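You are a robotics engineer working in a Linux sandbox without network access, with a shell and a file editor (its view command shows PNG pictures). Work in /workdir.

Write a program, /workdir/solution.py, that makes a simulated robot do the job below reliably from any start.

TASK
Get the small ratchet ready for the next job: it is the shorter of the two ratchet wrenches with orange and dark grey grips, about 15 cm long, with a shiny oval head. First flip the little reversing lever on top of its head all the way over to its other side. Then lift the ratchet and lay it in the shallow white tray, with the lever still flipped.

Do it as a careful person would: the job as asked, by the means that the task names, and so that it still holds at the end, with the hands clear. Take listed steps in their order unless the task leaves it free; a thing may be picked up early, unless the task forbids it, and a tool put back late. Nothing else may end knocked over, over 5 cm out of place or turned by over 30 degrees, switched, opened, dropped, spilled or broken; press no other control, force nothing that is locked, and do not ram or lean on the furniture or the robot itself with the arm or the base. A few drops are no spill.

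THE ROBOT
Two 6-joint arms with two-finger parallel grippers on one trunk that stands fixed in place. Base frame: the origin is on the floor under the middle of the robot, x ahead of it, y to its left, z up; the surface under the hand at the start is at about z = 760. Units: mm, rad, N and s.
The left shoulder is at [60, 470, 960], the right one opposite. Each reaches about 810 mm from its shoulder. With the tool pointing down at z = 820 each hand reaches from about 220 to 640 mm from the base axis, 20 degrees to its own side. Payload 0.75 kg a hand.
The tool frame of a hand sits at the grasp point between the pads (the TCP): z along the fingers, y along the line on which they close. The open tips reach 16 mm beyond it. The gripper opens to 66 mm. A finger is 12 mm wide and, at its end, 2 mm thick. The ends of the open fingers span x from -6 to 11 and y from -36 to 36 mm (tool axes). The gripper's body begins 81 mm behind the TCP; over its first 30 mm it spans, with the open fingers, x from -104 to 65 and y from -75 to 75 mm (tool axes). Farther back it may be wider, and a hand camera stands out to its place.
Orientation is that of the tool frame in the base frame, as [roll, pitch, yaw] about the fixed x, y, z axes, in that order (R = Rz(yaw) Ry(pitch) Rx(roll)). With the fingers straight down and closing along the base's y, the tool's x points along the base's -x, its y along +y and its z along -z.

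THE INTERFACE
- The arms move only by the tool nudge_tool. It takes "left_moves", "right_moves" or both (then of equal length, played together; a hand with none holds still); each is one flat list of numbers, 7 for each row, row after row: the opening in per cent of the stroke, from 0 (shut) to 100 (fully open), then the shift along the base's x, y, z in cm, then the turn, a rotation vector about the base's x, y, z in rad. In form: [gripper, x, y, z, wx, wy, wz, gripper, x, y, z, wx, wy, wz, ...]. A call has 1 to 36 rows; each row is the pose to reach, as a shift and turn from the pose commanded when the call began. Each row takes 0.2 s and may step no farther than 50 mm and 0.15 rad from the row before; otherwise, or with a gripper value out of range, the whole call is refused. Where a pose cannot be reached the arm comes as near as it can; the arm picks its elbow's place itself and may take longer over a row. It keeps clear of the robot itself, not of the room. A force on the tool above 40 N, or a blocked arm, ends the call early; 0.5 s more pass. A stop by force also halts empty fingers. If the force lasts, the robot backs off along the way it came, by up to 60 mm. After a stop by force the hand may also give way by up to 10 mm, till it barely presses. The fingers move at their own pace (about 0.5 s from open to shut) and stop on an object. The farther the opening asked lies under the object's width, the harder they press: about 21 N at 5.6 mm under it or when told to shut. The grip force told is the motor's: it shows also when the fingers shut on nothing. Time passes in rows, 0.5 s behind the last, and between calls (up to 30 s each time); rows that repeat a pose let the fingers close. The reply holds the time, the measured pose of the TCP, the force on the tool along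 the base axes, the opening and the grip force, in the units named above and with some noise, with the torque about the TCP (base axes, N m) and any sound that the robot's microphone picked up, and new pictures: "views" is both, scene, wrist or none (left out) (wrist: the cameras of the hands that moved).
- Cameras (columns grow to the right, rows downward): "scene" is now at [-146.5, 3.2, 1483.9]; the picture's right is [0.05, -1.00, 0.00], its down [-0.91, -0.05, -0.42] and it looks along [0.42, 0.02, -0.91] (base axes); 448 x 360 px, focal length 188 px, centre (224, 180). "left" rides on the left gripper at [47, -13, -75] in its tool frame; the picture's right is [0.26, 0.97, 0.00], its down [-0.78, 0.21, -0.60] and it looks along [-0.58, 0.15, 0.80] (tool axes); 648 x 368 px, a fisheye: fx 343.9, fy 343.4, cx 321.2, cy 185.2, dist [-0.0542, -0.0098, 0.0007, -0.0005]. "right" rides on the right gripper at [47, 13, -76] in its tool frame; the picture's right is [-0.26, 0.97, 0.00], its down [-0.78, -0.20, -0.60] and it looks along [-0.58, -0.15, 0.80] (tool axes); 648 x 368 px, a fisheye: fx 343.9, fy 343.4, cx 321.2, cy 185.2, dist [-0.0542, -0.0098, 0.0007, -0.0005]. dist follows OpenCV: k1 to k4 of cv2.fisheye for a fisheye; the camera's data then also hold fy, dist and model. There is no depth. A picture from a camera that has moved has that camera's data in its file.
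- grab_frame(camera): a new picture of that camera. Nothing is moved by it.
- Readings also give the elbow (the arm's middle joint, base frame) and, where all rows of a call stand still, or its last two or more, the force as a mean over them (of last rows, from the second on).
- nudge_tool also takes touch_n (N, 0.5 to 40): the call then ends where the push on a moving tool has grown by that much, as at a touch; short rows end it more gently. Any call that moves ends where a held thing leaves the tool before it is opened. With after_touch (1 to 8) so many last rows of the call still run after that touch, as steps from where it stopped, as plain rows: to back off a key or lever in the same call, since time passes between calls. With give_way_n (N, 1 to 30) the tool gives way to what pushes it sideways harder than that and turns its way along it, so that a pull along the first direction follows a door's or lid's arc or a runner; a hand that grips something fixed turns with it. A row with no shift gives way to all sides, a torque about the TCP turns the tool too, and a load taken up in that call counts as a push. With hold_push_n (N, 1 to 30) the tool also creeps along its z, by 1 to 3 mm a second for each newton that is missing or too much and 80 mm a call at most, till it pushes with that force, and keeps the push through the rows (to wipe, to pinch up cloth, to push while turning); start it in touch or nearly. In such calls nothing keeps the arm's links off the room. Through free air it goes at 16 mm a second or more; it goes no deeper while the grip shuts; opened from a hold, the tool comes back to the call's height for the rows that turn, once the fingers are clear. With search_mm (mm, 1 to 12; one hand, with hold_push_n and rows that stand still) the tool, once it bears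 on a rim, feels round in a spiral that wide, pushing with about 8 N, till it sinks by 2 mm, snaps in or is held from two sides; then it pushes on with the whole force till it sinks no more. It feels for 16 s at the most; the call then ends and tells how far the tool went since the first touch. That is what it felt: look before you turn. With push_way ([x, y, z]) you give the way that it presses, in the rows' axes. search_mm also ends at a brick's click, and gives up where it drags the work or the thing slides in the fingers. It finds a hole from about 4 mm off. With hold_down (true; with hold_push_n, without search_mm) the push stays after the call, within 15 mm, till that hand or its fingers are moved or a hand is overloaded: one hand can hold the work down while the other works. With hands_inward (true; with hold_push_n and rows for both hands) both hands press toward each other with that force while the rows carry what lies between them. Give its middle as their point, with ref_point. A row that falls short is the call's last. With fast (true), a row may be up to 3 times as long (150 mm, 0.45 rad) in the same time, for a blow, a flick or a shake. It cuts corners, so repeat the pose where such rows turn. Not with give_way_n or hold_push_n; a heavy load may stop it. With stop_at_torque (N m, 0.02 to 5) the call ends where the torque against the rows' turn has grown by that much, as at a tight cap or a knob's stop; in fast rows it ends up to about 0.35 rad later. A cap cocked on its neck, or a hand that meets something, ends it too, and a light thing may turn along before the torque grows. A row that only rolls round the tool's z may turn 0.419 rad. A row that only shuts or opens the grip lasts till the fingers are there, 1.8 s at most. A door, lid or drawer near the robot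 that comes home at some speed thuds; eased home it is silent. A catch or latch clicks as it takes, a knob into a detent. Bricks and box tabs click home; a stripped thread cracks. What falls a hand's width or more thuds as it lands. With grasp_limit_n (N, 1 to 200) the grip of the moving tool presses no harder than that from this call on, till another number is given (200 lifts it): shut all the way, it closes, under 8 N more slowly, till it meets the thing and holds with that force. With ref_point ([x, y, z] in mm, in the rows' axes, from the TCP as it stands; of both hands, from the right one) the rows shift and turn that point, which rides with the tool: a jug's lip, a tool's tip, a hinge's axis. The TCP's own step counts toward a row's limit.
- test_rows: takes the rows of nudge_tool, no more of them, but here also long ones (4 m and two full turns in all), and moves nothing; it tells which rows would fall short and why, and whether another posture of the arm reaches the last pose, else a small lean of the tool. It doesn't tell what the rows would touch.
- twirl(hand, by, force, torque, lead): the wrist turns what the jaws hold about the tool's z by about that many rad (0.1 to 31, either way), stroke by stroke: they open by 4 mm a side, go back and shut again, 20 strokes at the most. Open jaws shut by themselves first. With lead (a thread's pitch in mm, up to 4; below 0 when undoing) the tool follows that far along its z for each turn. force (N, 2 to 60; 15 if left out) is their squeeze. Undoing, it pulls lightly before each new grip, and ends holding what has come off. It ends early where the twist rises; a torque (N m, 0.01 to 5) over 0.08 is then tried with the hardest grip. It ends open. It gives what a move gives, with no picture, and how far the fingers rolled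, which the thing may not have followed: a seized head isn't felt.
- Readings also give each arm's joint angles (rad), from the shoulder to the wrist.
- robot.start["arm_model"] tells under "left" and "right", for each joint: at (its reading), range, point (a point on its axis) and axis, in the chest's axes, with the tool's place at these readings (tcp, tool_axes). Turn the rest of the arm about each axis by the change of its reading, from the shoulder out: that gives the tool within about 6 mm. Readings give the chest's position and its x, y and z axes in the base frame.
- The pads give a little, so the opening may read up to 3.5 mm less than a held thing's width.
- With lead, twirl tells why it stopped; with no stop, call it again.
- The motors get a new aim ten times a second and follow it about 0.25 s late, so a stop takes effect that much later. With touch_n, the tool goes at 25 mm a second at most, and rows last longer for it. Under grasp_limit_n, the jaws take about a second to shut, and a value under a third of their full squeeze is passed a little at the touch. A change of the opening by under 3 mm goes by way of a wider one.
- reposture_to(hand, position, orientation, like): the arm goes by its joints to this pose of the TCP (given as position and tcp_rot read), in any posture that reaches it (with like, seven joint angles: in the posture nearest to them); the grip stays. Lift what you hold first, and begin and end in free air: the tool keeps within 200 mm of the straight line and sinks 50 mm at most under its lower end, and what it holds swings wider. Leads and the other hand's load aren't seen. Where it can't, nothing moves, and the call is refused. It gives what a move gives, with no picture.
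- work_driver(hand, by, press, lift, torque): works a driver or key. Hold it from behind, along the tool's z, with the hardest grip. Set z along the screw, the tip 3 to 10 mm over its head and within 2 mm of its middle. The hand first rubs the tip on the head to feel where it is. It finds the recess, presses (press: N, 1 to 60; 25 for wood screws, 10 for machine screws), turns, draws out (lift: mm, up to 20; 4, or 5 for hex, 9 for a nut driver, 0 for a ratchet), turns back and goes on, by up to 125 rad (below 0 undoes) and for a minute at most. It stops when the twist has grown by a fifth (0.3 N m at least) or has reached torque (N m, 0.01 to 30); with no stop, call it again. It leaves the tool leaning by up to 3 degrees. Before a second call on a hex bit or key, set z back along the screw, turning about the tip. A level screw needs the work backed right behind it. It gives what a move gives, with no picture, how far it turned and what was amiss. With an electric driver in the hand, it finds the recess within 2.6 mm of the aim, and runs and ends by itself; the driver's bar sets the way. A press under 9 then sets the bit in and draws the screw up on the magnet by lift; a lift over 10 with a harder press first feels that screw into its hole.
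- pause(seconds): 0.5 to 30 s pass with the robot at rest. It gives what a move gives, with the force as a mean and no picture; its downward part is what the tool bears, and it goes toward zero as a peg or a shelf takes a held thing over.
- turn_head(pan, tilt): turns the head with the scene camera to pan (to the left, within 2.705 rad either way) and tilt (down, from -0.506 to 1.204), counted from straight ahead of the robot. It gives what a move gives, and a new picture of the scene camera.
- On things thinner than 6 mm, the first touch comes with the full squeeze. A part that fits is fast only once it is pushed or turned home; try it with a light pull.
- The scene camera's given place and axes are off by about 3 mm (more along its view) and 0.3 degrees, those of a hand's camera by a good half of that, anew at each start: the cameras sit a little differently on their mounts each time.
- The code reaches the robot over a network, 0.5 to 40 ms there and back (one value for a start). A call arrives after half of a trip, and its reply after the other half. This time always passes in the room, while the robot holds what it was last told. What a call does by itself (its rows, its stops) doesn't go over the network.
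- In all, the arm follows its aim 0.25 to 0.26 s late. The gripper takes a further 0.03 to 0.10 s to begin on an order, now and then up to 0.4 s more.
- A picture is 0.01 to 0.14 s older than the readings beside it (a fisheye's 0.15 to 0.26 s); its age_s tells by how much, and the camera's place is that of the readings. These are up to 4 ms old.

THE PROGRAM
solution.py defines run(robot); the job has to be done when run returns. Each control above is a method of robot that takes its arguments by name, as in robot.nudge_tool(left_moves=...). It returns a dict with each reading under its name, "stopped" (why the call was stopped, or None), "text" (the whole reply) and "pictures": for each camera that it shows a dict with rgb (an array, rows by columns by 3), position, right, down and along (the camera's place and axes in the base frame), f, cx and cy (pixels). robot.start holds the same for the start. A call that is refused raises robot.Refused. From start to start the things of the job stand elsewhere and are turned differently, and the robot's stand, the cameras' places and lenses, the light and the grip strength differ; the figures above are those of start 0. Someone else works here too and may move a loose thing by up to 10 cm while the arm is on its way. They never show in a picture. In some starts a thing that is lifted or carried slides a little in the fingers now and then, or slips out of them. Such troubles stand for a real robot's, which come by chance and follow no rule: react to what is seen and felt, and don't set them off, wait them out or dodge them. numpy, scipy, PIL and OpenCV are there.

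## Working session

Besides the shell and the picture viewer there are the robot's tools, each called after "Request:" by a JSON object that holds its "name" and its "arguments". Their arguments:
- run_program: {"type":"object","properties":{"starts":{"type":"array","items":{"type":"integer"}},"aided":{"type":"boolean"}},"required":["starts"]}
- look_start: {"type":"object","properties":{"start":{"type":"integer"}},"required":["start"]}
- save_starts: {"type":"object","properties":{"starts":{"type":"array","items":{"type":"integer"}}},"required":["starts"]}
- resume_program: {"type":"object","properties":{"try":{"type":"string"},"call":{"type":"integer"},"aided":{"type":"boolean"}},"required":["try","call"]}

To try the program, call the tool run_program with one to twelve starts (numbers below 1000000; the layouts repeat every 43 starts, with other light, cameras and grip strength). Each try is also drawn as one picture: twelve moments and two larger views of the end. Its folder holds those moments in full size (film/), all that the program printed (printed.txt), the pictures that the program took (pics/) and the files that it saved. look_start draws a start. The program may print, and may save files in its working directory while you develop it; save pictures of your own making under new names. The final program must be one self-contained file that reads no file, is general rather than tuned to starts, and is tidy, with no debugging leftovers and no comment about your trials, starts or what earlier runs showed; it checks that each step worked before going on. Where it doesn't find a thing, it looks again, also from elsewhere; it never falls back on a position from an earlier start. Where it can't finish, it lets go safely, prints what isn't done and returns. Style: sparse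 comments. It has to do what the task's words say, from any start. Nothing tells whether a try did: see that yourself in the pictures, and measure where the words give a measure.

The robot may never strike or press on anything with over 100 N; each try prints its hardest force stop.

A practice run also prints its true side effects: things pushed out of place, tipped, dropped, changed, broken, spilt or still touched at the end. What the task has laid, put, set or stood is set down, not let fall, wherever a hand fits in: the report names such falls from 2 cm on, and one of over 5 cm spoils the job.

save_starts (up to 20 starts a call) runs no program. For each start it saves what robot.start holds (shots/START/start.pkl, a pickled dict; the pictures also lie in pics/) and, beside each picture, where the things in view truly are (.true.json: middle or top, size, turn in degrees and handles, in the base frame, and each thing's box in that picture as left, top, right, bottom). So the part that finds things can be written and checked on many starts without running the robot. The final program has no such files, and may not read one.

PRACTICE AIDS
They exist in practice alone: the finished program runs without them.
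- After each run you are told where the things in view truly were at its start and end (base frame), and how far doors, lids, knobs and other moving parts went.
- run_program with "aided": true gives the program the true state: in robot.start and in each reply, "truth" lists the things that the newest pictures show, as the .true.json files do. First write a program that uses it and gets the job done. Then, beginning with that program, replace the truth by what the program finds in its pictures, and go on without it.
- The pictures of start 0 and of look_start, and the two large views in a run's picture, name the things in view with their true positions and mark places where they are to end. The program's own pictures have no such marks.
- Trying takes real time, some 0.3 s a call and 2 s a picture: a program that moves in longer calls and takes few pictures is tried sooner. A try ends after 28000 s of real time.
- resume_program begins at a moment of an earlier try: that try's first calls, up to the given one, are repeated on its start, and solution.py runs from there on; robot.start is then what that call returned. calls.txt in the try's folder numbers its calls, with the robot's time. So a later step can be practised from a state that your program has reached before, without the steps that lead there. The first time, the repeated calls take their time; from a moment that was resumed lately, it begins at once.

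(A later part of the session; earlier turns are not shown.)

View /workdir/tmp/m.png

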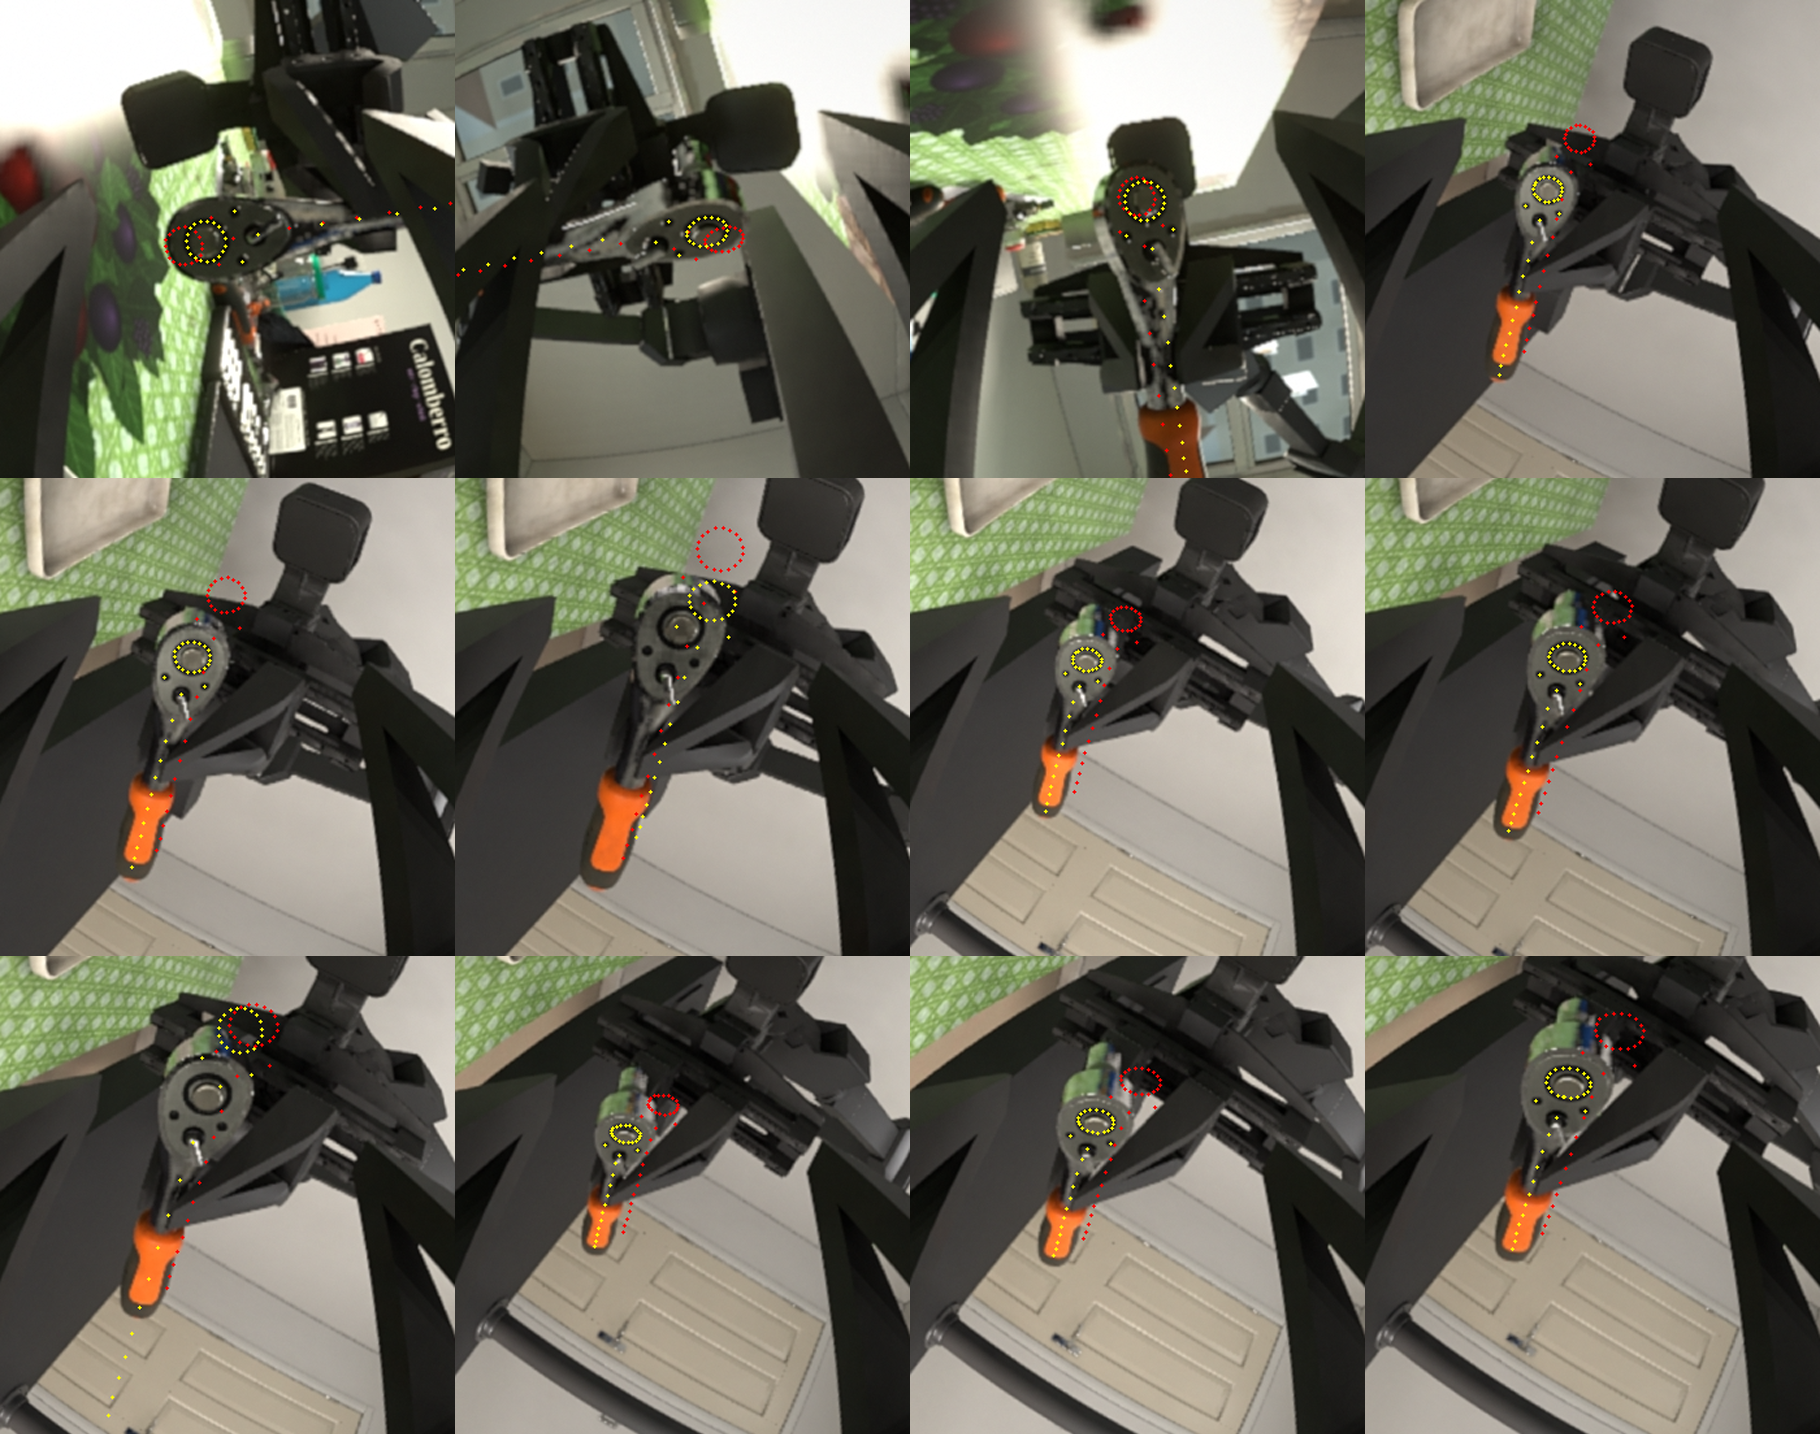

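```bash
cd /workdir; ls; ls dev runs; cat dev/base1.py; cat dev/cam.py
```

```text
dev
pics
runs
shots
solution.py
start0
tmp
dev:
base0.py
base1.py
cam.py
data.py
e1.py
e2.py
e3.py
e4.py
e5.py
e6.py
kin.py
mont.py
plate0.py
t1.py

runs:
002_start1
005_start1
006_start1
007_start1
008_start1
009_start1
010_start8
011_start8
import json, pickle
import numpy as np, cv2
from scipy.spatial.transform import Rotation as Rot
np.set_printoptions(precision=2, suppress=True, linewidth=160)

def unit(v):
    v = np.asarray(v, float); return v / np.linalg.norm(v)
def rv(v): return cv2.Rodrigues(np.asarray(v, float))[0]
def logr(R): return Rot.from_matrix(R).as_rotvec()
def frame(z, x):
    z = unit(z); x = unit(np.asarray(x, float) - np.dot(x, z) * z)
    return np.column_stack([x, np.cross(z, x), z])
class Kin:
    """Forward and inverse kinematics of one arm, six joints."""
    USED = [0, 1, 3, 4, 5, 6]

    def __init__(self, start, side):
        m = start['arm_model'][side]
        C, c = np.array(start['chest axes']).T, np.array(start['chest position'])
        self.at = np.array(m['at'])[self.USED]
        self.lo, self.hi = np.array(m['range'])[self.USED].T
        self.point = np.array(m['point'])[self.USED] @ C.T + c
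        self.axis = np.array([unit(C @ m['axis'][i]) for i in self.USED])
        self.tcp = C @ m['tcp'] + c
        self.R = Rot.from_matrix(C @ np.array(m['tool_axes']).T).as_matrix()

    def chain(self, q):
        R, t, pts, axs = np.eye(3), np.zeros(3), [], []
        for p, a, d in zip(self.point, self.axis, q - self.at):
            pts.append(R @ p + t)
            axs.append(R @ a)
            S = rv(a * d)
            t, R = t + R @ (p - S @ p), R @ S
        return R @ self.tcp + t, R @ self.R, np.array(pts), np.array(axs)

    def fk(self, q):
        return self.chain(q)[:2]

    def jac(self, q):
        p, _, pts, axs = self.chain(q)
        return np.vstack([np.cross(axs, p - pts).T, axs.T])

    def ik(self, p, R, q):
        q = np.array(q, float)
        W = np.array([1, 1, 1, 200, 200, 200.])
        for _ in range(60):
            p1, R1, pts, axs = self.chain(q)
            e = np.r_[p - p1, logr(R @ R1.T)] * W
            if np.abs(e).max() < 0.01:
                return q
            J = np.vstack([np.cross(axs, p1 - pts).T, axs.T]) * W[:, None]
            d = np.linalg.solve(J.T @ J + 4 * np.eye(6), J.T @ e)
            q = np.clip(q + d * min(1, 0.4 / np.abs(d).max()), self.lo - 0.3, self.hi + 0.3)
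        return None
class Bot:
    def __init__(s, robot):
        s.r = robot; s.last = robot.start; s.grip = {'left': 100, 'right': 100}; s.log = []
        s.cmd = {h: s.pose(h) for h in s.grip}
        s.log.append(dict(kind='start', **robot.start))
    def pose(s, h):
        return np.array(s.last[h + '_position'], float), Rot.from_euler('xyz', s.last[h + '_tcp_rot']).as_matrix()
    def q(s, h): return np.array(s.last[h + '_joint angles'])[Kin.USED]
    def note(s, r, **kw):
        s.last = r
        s.log.append(dict(r, cmd=dict(s.cmd), **kw))
        if r['stopped']: print('STOP', r['stopped'])
        return r
    def by(s, h, d, w, grip=None, step=30., turn=0.12, hold=1, **kw):
        if grip is not None: s.grip[h] = grip
        d = np.asarray(d, float); w = np.asarray(w, float)
        n = int(max(1, np.ceil(np.linalg.norm(d) / step), np.ceil(np.linalg.norm(w) / turn)))
        rows = []
        for i in list(range(1, n + 1)) + [n] * hold:
            rows += [s.grip[h], *(d * i / n / 10), *(w * i / n)]
        s.cmd[h] = (s.cmd[h][0] + d, rv(w) @ s.cmd[h][1])
        r = s.note(s.r.nudge_tool(**{h + '_moves': [float(x) for x in rows]}, **kw), kind='move', hand=h)
        if 'out of reach' in r['text']: print([l for l in r['text'].split('\n') if 'out of reach' in l])
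        return r
    def go(s, h, p, R, times=1, **kw):
        for _ in range(times):
            p0, R0 = s.pose(h)
            r = s.by(h, np.asarray(p) - p0, logr(R @ R0.T), **kw)
        p1, R1 = s.pose(h)
        print(h, 'to', np.asarray(p), 'err', p1 - p, np.degrees(logr(R1 @ R.T)), 'q', s.q(h), 'F', r[h + '_ft_force'], 'w', r[h + '_gripper_width'])
        return r
    def look(s, cam):
        r = s.r.grab_frame(camera=cam)
        s.log.append(dict(r, kind='look', state={k: v for k, v in s.last.items() if k not in ('pictures', 'truth')}))
        return r
    def save(s): pickle.dump(s.log, open('log.pkl', 'wb'))
def thing(r, name):
    for x in r.get('truth', []):
        if x['name'] == name: return x
def show(r):
    for x in r.get('truth', []):
        if 'small rat' in x['name'] or 'star bit s' in x['name']: print('   ', {k: v for k, v in x.items() if k in ('name', 'centre', 'yaw', 'tilt', 'axis', 'pivot', 'now', 'box')})
def iks(K, p, R):
    out = []
    w = p - 200 * R[:, 2] - K.point[1]
    q1 = np.arctan2(w[1], w[0]) * K.axis[0][2]
    for q5, q6 in ((0, 1), (0, -1), (1.6, 1), (-1.6, 1), (1.6, -1), (-1.6, -1), (2.8, 0.8), (-2.8, 0.8)):
        q = K.ik(p, R, [q1, 0.3, 1.5, q5, q6, 0])
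        if q is None:
            for q7 in (2, -2):
                q = K.ik(p, R, [q1, 0.3, 1.5, q5, q6, q7])
                if q is not None: break
        if q is not None and (q > K.lo).all() and (q < K.hi).all() and not any(np.abs(q - o).max() < .05 for o in out): out.append(q)
    return out
def jgo(b, K, h, q1, grip=None):
    q0 = b.q(h)
    p0, R0 = b.cmd[h]
    n = int(np.ceil(np.abs(q1 - q0).max() / 0.07))
    if grip is not None: b.grip[h] = grip
    P = [K.fk(q0 + (q1 - q0) * i / n) for i in range(1, n + 1)]
    pm, Rm = K.fk(q0)
    while P:
        part, P = P[:30], P[30:]
        rows = []
        for p, R in part + part[-1:]:
            rows += [b.grip[h], *((p - pm) / 10), *logr(R @ Rm.T)]
        b.cmd[h] = (b.cmd[h][0] + p - pm, R @ Rm.T @ b.cmd[h][1])
        pm, Rm = p, R
        r = b.note(b.r.nudge_tool(**{h + '_moves': [float(x) for x in rows]}), kind='move', hand=h)
        if 'out of reach' in r['text']: print([l for l in r['text'].split('\n') if 'out of reach' in l])
    print('jgo', h, q1, b.q(h))
def repo(b, K, h, q):
    p, R = K.fk(q)
    r = b.r.reposture_to(hand=h, position=p.tolist(), orientation=Rot.from_matrix(R).as_euler('xyz').tolist(), like=np.insert(q, 2, 0).tolist())
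    t0 = b.last['t']
    b.cmd[h] = (p, R)
    b.note(r, kind='repo', hand=h)
    print('repo', h, q, b.q(h), r['t'] - t0, b.pose(h)[0] - p)
CAMP = {'left': np.array([47, -12.5, -74.3]), 'right': np.array([47, 12.5, -75])}
ALONG = {'left': unit([-0.58, 0.15, 0.80]), 'right': unit([-0.58, -0.15, 0.80])}
def body_pts(p, R):
    B = np.array([[x, y, z] for x in (-104, 75) for y in (-80, 80) for z in (-70, -140)] + [[0, 0, 16], [0, 0, -200]])
    return p + B @ R.T
def try_repo(b, K, h, p, R):
    if body_pts(p, R)[:, 2].min() < 810: print('too low'); return False
    sol = sorted(iks(K, p, R), key=lambda q: np.abs(q - b.q(h)).sum())
    for q in sol:
        try:
            repo(b, K, h, q); return True
        except b.r.Refused as e: print('refused', q, e)
    print('no way', p, R[:, 2]); return False
class Cam:
    """A picture with its camera: position p and axes R (right, down, along) in some frame."""

    def __init__(self, pic):
        self.rgb = np.ascontiguousarray(pic['rgb'][:, :, :3])
        self.p = np.array(pic['position'], float)
        self.R = Rot.from_matrix(np.column_stack([pic['right'], pic['down'], pic['along']])).as_matrix()
        self.f = np.array([pic['f'], pic.get('fy', pic['f'])], float)
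        self.c = np.array([pic['cx'], pic['cy']], float)
        self.k = np.array(pic['dist'], float) if pic.get('model') == 'fisheye' else None

    def bend(self, t):
        s = t * t
        return t * (1 + s * (self.k[0] + s * (self.k[1] + s * (self.k[2] + s * self.k[3]))))

    def project(self, P):
        X = (np.asarray(P, float) - self.p) @ self.R
        if self.k is None:
            return X[..., :2] / np.maximum(X[..., 2:], 1e-6) * self.f + self.c
        r = np.maximum(np.hypot(X[..., 0], X[..., 1]), 1e-9)
        t = np.minimum(np.arctan2(r, X[..., 2]), 1.6)
        return X[..., :2] * (self.bend(t) / r)[..., None] * self.f + self.c

    def ray(self, uv):
        m = (np.asarray(uv, float) - self.c) / self.f
        r = np.maximum(np.hypot(m[..., 0], m[..., 1]), 1e-9)
        if self.k is None:
            t = np.arctan(r)
        else:
            t = r.copy()
            for _ in range(8):
                t = np.minimum(t + r - self.bend(t), 1.6)
        return np.concatenate([m * (np.sin(t) / r)[..., None], np.cos(t)[..., None]], -1) @ self.R.T

    def on_plane(self, uv, z):
        d = self.ray(uv)
        return self.p + d * ((z - self.p[2]) / np.minimum(d[..., 2], -1e-3))[..., None]

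    def within(self, p, R):
        """The same picture with the camera's place given in the frame (p, R)."""
        c = copy.copy(self)
        c.p, c.R = R.T @ (self.p - p), R.T @ self.R
        return c
```

```bash
cd /workdir; cat dev/plate0.py dev/data.py dev/mont.py dev/e6.py dev/e5.py; cat shots/0/pics/000_scene.true.json | head -150
```

```text
exec(open('data.py').read())
PZ=-5.65
def sample(img,uv):
    return ndi.map_coordinates(img,[uv[...,1],uv[...,0]],order=1,mode='nearest')
def moved(pose,d,about=np.array([9,0,PZ])):
    p,R=pose; R2=R@rv(d[3:]); return p+R@(about+d[:3])-R2@about, R2
gx,gy=np.meshgrid(np.arange(-8.5,18,.3),np.arange(-9,9.01,.3)); gx=gx.ravel();gy=gy.ravel()
def template(s,blur=.35):
    rm,rw,hx,hy,hr,px,pr=s
    r=np.hypot(gx,gy); sg=lambda d:1/(1+np.exp(np.clip(d/blur*1.7,-30,30)))
    return sg(np.abs(r-rm)-rw/2)+sg(np.hypot(gx-hx,np.abs(gy)-hy)-hr)+sg(np.hypot(gx-px,gy)-pr)
r=np.hypot(gx,gy)
keep=((r>4.2)&(r<8))|(np.hypot(gx-9.2,np.abs(gy)-6.5)<2.5)|((np.hypot(gx-14.3,gy)<4.5)&(np.hypot(gx-14.3,gy)>2.0)&(gx<14.0))
gx,gy=gx[keep],gy[keep]
P=np.column_stack([gx,gy,np.full(len(gx),PZ)])
S0=np.array([5.4,1.2,9.2,6.5,1.2,14.3,2.8])
B=np.column_stack([np.ones(len(gx)),gx/10,gy/10,(gx/10)**2,gx*gy/100,(gy/10)**2])
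def resid(g,cam,pose,t):
    v=sample(g,cam.project(pose[0]+P@pose[1].T))
    A=np.column_stack([B,t]); c=np.linalg.lstsq(A,v,rcond=None)[0]
    return (v-A@c)/max(-c[-1],0.05)
def find(cam,pose):
    g=np.log(cv2.cvtColor(cam.rgb,cv2.COLOR_RGB2GRAY).astype('f4')+15)
    uv=cam.project(pose[0]+P@pose[1].T); t=template(S0,.5); t=t-t.mean(); t/=np.linalg.norm(t)
    gb=cv2.GaussianBlur(g,(0,0),1); best=(-1,)
    m=uv.mean(0)
    for sc in (.9,.95,1,1.05,1.1):
      u=np.round((uv-m)*sc+m).astype(int)
      for dy in range(-45,46):
        dx=np.arange(-45,46)[:,None]
        v=gb[np.clip(u[:,1]+dy,0,367),np.clip(u[:,0]+dx,0,647)]
        v=v-v.mean(1,keepdims=True); n=-(v@t)/(np.linalg.norm(v,axis=1)+1)
        i=n.argmax()
        if n[i]>best[0]: best=(n[i],dx[i,0],dy,sc)
    c=pose[0]+pose[1]@P.mean(0); d=np.linalg.norm(c-cam.p)/best[3]
    c2=cam.p+cam.ray(cam.project(c)+best[1:3])*d
    pose=(pose[0]+c2-c,pose[1]); t=template(S0)
    f=lambda d:np.r_[resid(g,cam,moved(pose,d),t),d[3:]/0.05]
    o=least_squares(f,np.zeros(6),x_scale=[1,1,1,.05,.05,.05],diff_step=None,jac='3-point',loss='soft_l1',f_scale=.3)
    return moved(pose,o.x),best[0],g,np.sqrt(np.mean(o.fun**2))
if __name__=='__main__':
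    D=[]
    for run in ('009_start1','011_start8'):
        for l in looks(run):
            if l['hand']==('left' if run[:3]=='009' else 'right'): continue
            p,R=l['pose']; pose=(p+R@[0,0,-5.65],R); l['prior']=pose
            view=unit(l['cam'].p-p)@-R[:,2]
            l['view']=view
            if view>.45:
                l['fit'],n,l['g'],rms=find(l['cam'],pose); l['ok']=n>.55
                print(run,'%.2f %.2f %.2f'%(view,n,rms),R.T@(l['fit'][0]-pose[0]),np.degrees(logr(R.T@l['fit'][1])))
            D.append(l)
    pickle.dump(D,open('../tmp/D.pkl','wb'))
import copy, glob, os
exec(open('/workdir/dev/base1.py').read()); exec(open('/workdir/dev/cam.py').read())
from mont import mont
from scipy.optimize import least_squares
from scipy import ndimage as ndi
def true_pose(truth):
    T = {t['name']: t for t in truth}
    r, d = T.get('small ratchet'), T.get('small ratchet drive')
    if r is None or d is None: return None
    Z = unit(d['axis']); X = np.array(r['centre']) - d['pivot']; X = unit(X - X @ Z * Z)
    return np.array(d['pivot'], float), np.column_stack([X, np.cross(Z, X), Z])
def looks(run):
    L = pickle.load(open(f'/workdir/runs/{run}/log.pkl', 'rb')); out = []; last = None
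    for l in L:
        tp = true_pose(l.get('truth', []))
        if tp is not None: last = tp
        if l['kind'] == 'look' and 'pictures' in l:
            for h, pic in l['pictures'].items():
                if h != 'scene': out.append(dict(cam=Cam(pic), hand=h, pose=last, state=l['state'], truth=l.get('truth'), run=run))
    return out
import sys, cv2, numpy as np
def mont(files, out, cols=3, scale=1.0):
    ims=[cv2.imread(f) if isinstance(f,str) else f for f in files]
    H=max(i.shape[0] for i in ims); W=max(i.shape[1] for i in ims)
    o=[]
    for f,i in zip(files,ims):
        c=np.zeros((H,W,3),np.uint8); c[:i.shape[0],:i.shape[1]]=i
        if scale!=1: c=cv2.resize(c,None,fx=scale,fy=scale,interpolation=cv2.INTER_CUBIC if scale>1 else cv2.INTER_AREA)
        if isinstance(f,str): cv2.putText(c,'/'.join(f.split('/')[-3::2]),(4,14),0,0.45,(0,255,255),1)
        o.append(c)
    while len(o)%cols: o.append(np.zeros_like(o[0]))
    cv2.imwrite(out,np.vstack([np.hstack(o[i:i+cols]) for i in range(0,len(o),cols)]))
if __name__=='__main__':
    mont(sys.argv[3:],'/workdir/tmp/m.png',int(sys.argv[1]),float(sys.argv[2]))
def run(robot):
    b = Bot(robot)
    try: main(b, robot)
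    finally: b.save()
def main(b, robot):
    st = pickle.load(open('/workdir/shots/8/start.pkl', 'rb'))
    K = {h: Kin(st, h) for h in ('left', 'right')}
    b.grip['right'] = 0
    X = unit([-1, -0.035, 0]); N = unit([-0.03, 0.89, 0.45]); X = unit(X - X @ N * N); Y = np.cross(-N, X)
    piv = np.array([360, -13, 973.]) + 14.3 * X + 12.5 * N
    def view(T, z, x, at, first=True):
        R = frame(z, x)
        p = T - R @ at
        if first and not try_repo(b, K['left'], 'left', p - 50 * R[:, 2], R): return
        b.go('left', p, R, 2); show(b.look('left'))
        return R
    def back(R):
        if R is not None: b.by('left', -50 * R[:, 2], [0, 0, 0])
    for be in (0, 12, 25):
        a = np.radians(be); z = -N * np.cos(a) + X * np.sin(a)
        R = view(piv, z, -X, np.array([-30, 0, 75]))
        view(piv, z, -X, np.array([-10, 0, 45]), False)
        view(piv, z, -X, np.array([10, 0, 26]), False)
        back(R)
    a = np.radians(-25); z = -N * np.cos(a) + X * np.sin(a)
    back(view(piv, z, -X, np.array([-5, 0, 32])))
    back(view(piv + 60 * X, z, -X, np.array([-35, 0, 70])))
    for g in (-75, -55, -36, -10, 20, 50):
        a = np.radians(g); z = -N * np.cos(a) - Y * np.sin(a) * np.sign(Y[2])
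        R = view(piv, z, [0, 0, 1], np.array([-5, 0, 36]))
        if R is not None:
            view(piv + 45 * X, z, [0, 0, 1], np.array([-35, 0, 75]), False)
        back(R)
def run(robot):
    b = Bot(robot)
    try: main(b, robot)
    finally: b.save()
def main(b, robot):
    K = {h: Kin(robot.start, h) for h in ('left', 'right')}
    for h, s in (('left', 1), ('right', -1)):
        try_repo(b, K[h], h, np.array([330, s * 200, 1080.]), frame([0, -s, 0], [0, 0, -1]))
    for h in K:
        for g in (100, 60, 30, 15, 0, 100):
            b.by(h, [0, 0, 0], [0, 0, 0], grip=g, hold=1); print(h, g, b.last[h + '_gripper_width']); b.look(h)
    P = np.array([330, 40, 1060.])
    try_repo(b, K['left'], 'left', P, frame([0, -1, 0], [0, 0, -1]))
    b.by('left', [0, 0, 0], [0, 0, 0], grip=40)
    for z, x, dist in (([0.3, 1, 0], [-1, 0, 0], 150), ([0.8, 0.6, 0], [-1, 1, 0], 170), ([0, 0.6, -0.8], [0, 0, 1], 170), ([0, 1, 0], [0, 0, 1], 170)):
        R = frame(z, x)
        p = P - R @ (CAMP['right'] + ALONG['right'] * dist)
        if try_repo(b, K['right'], 'right', p - 60 * R[:, 2], R):
            b.go('right', p, R); b.look('right'); b.look('scene')
            b.by('right', -60 * R[:, 2], [0, 0, 0])
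    try_repo(b, K['left'], 'left', np.array([330, 250, 1080.]), frame([0, -1, 0], [0, 0, -1]))
    b.by('left', [0, 0, 0], [0, 0, 0], grip=100)
    t = thing(robot.start, 'small ratchet'); print(t)
    c = np.array(t['centre']); a = np.radians(t['yaw']); ax = np.array([np.cos(a), np.sin(a), 0])
    R = frame([0, 0, -1], ax)
    g = c - 10 * ax
    try_repo(b, K['right'], 'right', g + [0, 0, 200], R)
    for up, back in ((150, 120), (90, 90), (50, 60), (25, 25), (25, 0)):
        b.go('right', g + [0, 0, up] + back * ax, R, 2); b.look('right')
    b.by('right', [0, 0, 0], [0, 0, 0], grip=55)
    r = b.by('right', [0, 0, -40], [0, 0, 0], touch_n=8, step=5); print(b.pose('right')[0])
    b.look('right')
    r = b.by('right', [0, 0, 0], [0, 0, 0], grip=0, hold=3); show(b.look('right'))
    b.go('right', g + [0, 0, 200], R, 1); show(b.look('right'))
    try_repo(b, K['right'], 'right', np.array([330, -20, 1000.]), frame([0, 1, 0], [-1, 0, 0])); show(b.look('right'))
{"time_s": 0.0, "things": [{"name": "small ratchet", "centre": [260.0, 73.0, 771.0], "size": [144.0, 25.0, 21.0], "yaw": -114.0, "tilt": 28, "foot_top_z": [756.0, 786.0], "box": [196, 154, 226, 170]}, {"name": "spares tray", "top": [323.0, -128.0, 763.0], "size": [174.0, 94.0], "yaw": -125.0}, {"name": "spares tray", "centre": [323.0, -128.0, 771.0], "size": [190.0, 110.0, 22.0], "yaw": -125.0, "tilt": 0, "foot_top_z": [760.0, 782.0], "box": [233, 133, 281, 172]}, {"name": "spinner handle", "centre": [585.0, 306.0, 772.0], "size": [29.0, 29.0, 153.0], "yaw": 100.0, "tilt": 94, "foot_top_z": [750.0, 793.0], "box": [167, 95, 173, 117]}, {"name": "worn sealing ring", "centre": [592.0, 372.0, 769.0], "size": [77.0, 77.0, 4.0], "yaw": -90.0, "tilt": 0, "foot_top_z": [767.0, 770.0]}, {"name": "reducer cover", "centre":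 [596.0, 371.0, 766.0], "size": [96.0, 96.0, 12.0], "yaw": -90.0, "tilt": 0, "foot_top_z": [760.0, 772.0], "box": [149, 97, 167, 111]}, {"name": "bit case catch", "centre": [606.0, -55.0, 785.0], "handles": [[606.0, -58.0, 798.0]], "moves": "turns", "axis": [0.98, -0.21, 0.0], "pivot": [607.0, -52.0, 775.0], "now": -0.0, "shut_open": [0.0, 25.0]}, {"name": "long spline bit", "centre": [568.0, 129.0, 774.0], "size": [75.0, 12.0, 10.0], "yaw": -102.0, "tilt": 0, "foot_top_z": [769.0, 779.0], "box": [197, 106, 212, 111]}, {"name": "long spline bit", "centre": [583.0, 125.0, 774.0], "size": [75.0, 12.0, 10.0], "yaw": -102.0, "tilt": 0, "foot_top_z": [769.0, 779.0], "box": [198, 103, 213, 108]}, {"name": "big ratchet", "centre": [663.0, 206.0, 778.0], "size": [250.0, 39.0, 33.0], "yaw": 177.0, "tilt": 101, "foot_top_z": [753.0, 804.0], "box": [185, 75, 197, 113]}, {"name": "long hex bit", "centre": [598.0, 123.0, 774.0], "size": [75.0, 12.0, 10.0], "yaw": -102.0, "tilt": 0, "foot_top_z": [769.0, 779.0], "box": [199, 101, 213, 106]}, {"name": "small socket", "centre": [667.0, 319.0, 766.0], "size": [12.0, 12.0, 25.0], "yaw": 100.0, "tilt": 94, "foot_top_z": [759.0, 774.0]}, {"name": "star bit socket", "centre": [294.0, 122.0, 791.0], "size": [12.0, 12.0, 28.0], "yaw": -114.0, "tilt": 28, "foot_top_z": [776.0, 806.0]}, {"name": "reducer body", "centre": [597.0, 462.0, 783.0], "size": [109.0, 155.0, 45.0], "yaw": -90.0, "tilt": 0, "foot_top_z": [760.0, 805.0], "box": [127, 86, 151, 113]}, {"name": "small ratchet drive", "centre": [288.0, 125.0, 779.0], "moves": "turns", "axis": [0.42, -0.19, 0.89], "pivot": [286.0, 126.0, 776.0], "now": 0.0, "shut_open": [0.0, 360.0]}, {"name": "sheet of squared paper", "centre": [652.0, 416.0, 760.0], "corners": [[755.0, 251.0, 760.0], [755.0,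 581.0, 760.0], [549.0, 581.0, 760.0], [549.0, 251.0, 760.0]], "top_z": 760.0, "own_corners": [[549.0, 581.0, 760.0], [549.0, 251.0, 760.0], [755.0, 251.0, 760.0], [755.0, 581.0, 760.0]], "lies_open": 1.0, "box": [116, 82, 185, 112]}]}
```

```bash
cd /workdir; ls runs/011_start8/pics runs/010_start8/pics; python3 dev/mont.py 3 1 $(ls runs/011_start8/pics/*left.png | head -9)
```

```text
runs/010_start8/pics:
000_left.json
000_left.png
000_right.json
000_right.png
000_scene.json
000_scene.png
005_left.json
005_left.png
007_left.json
007_left.png
009_left.json
009_left.png
011_left.json
011_left.png
014_left.json
014_left.png
016_left.json
016_left.png
018_right.json
018_right.png
020_right.json
020_right.png
022_right.json
022_right.png
025_right.json
025_right.png
027_right.json
027_right.png
029_right.json
029_right.png
035_right.json
035_right.png
036_scene.json
036_scene.png
041_right.json
041_right.png
042_scene.json
042_scene.png
047_right.json
047_right.png
048_scene.json
048_scene.png
052_right.json
052_right.png
053_scene.json
053_scene.png
061_right.json
061_right.png
064_right.json
064_right.png
068_right.json
068_right.png
071_right.json
071_right.png
074_right.json
074_right.png
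078_right.json
078_right.png
080_right.json
080_right.png
083_right.json
083_right.png
085_right.json
085_right.png

runs/011_start8/pics:
091_left.json
091_left.png
094_left.json
094_left.png
097_left.json
097_left.png
103_left.json
103_left.png
107_left.json
107_left.png
110_left.json
110_left.png
116_left.json
116_left.png
119_left.json
119_left.png
122_left.json
122_left.png
128_left.json
128_left.png
134_left.json
134_left.png
142_left.json
142_left.png
145_left.json
145_left.png
151_left.json
151_left.png
154_left.json
154_left.png
160_left.json
160_left.png
163_left.json
163_left.png
```

View /workdir/tmp/m.png

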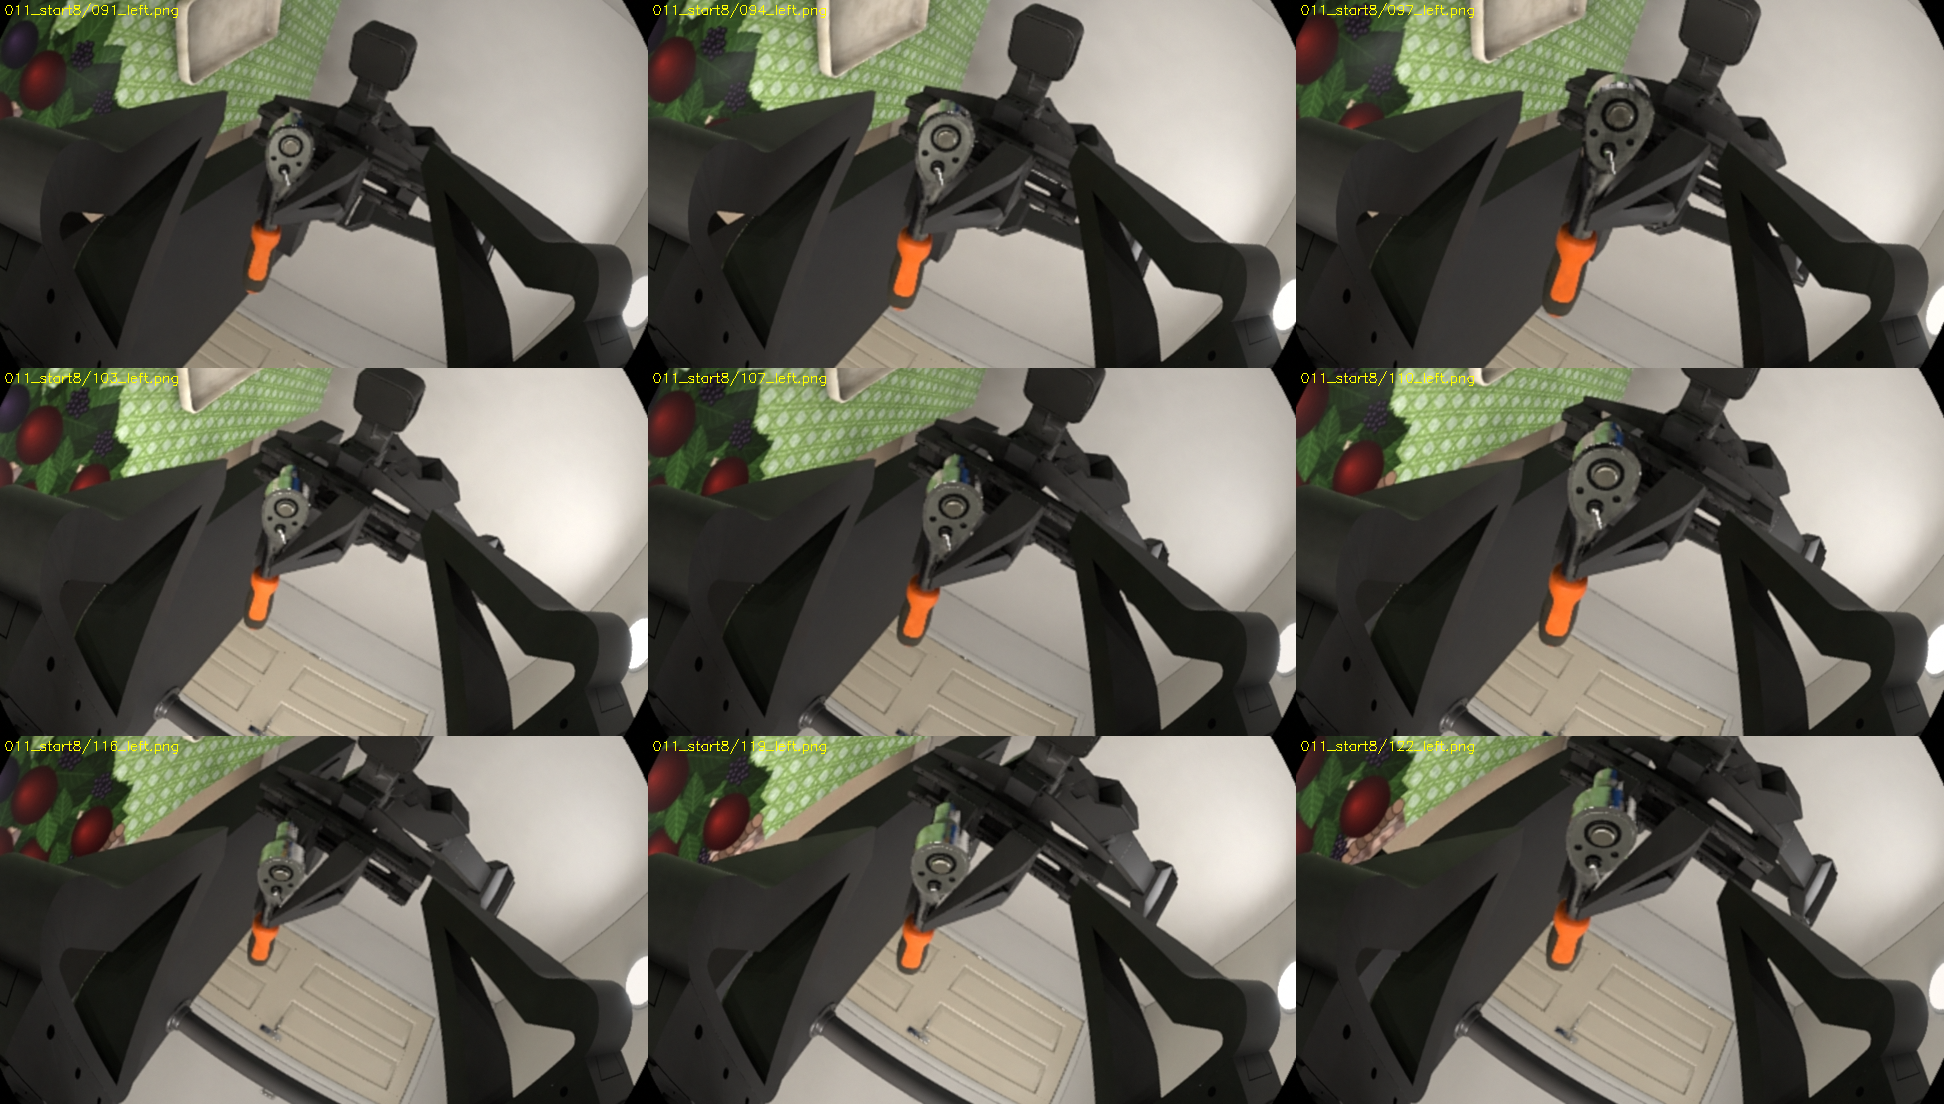

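```bash
cd /workdir; P=runs/010_start8/pics; python3 dev/mont.py 3 1 $P/061_right.png $P/064_right.png $P/068_right.png $P/071_right.png $P/074_right.png $P/078_right.png $P/080_right.png $P/083_right.png $P/085_right.png; cat runs/010_start8/calls.txt | tail -30
```

```text
46 42.0 s grab_frame
47 42.0 s grab_frame
48 43.2 s nudge_tool
49 44.6 s reposture_to
50 45.7 s nudge_tool
51 48.6 s reposture_to
52 50.3 s nudge_tool
53 51.2 s nudge_tool
54 51.2 s grab_frame
55 52.5 s nudge_tool
56 53.4 s nudge_tool
57 53.5 s grab_frame
58 54.6 s nudge_tool
59 55.5 s nudge_tool
60 55.5 s grab_frame
61 56.6 s nudge_tool
62 57.5 s nudge_tool
63 57.5 s grab_frame
64 58.4 s nudge_tool
65 59.4 s nudge_tool
66 59.4 s grab_frame
67 60.5 s nudge_tool
68 62.3 s nudge_tool
69 62.3 s grab_frame
70 63.9 s nudge_tool
71 63.9 s grab_frame
72 66.0 s nudge_tool
73 66.0 s grab_frame
74 69.2 s reposture_to
75 69.2 s grab_frame
```

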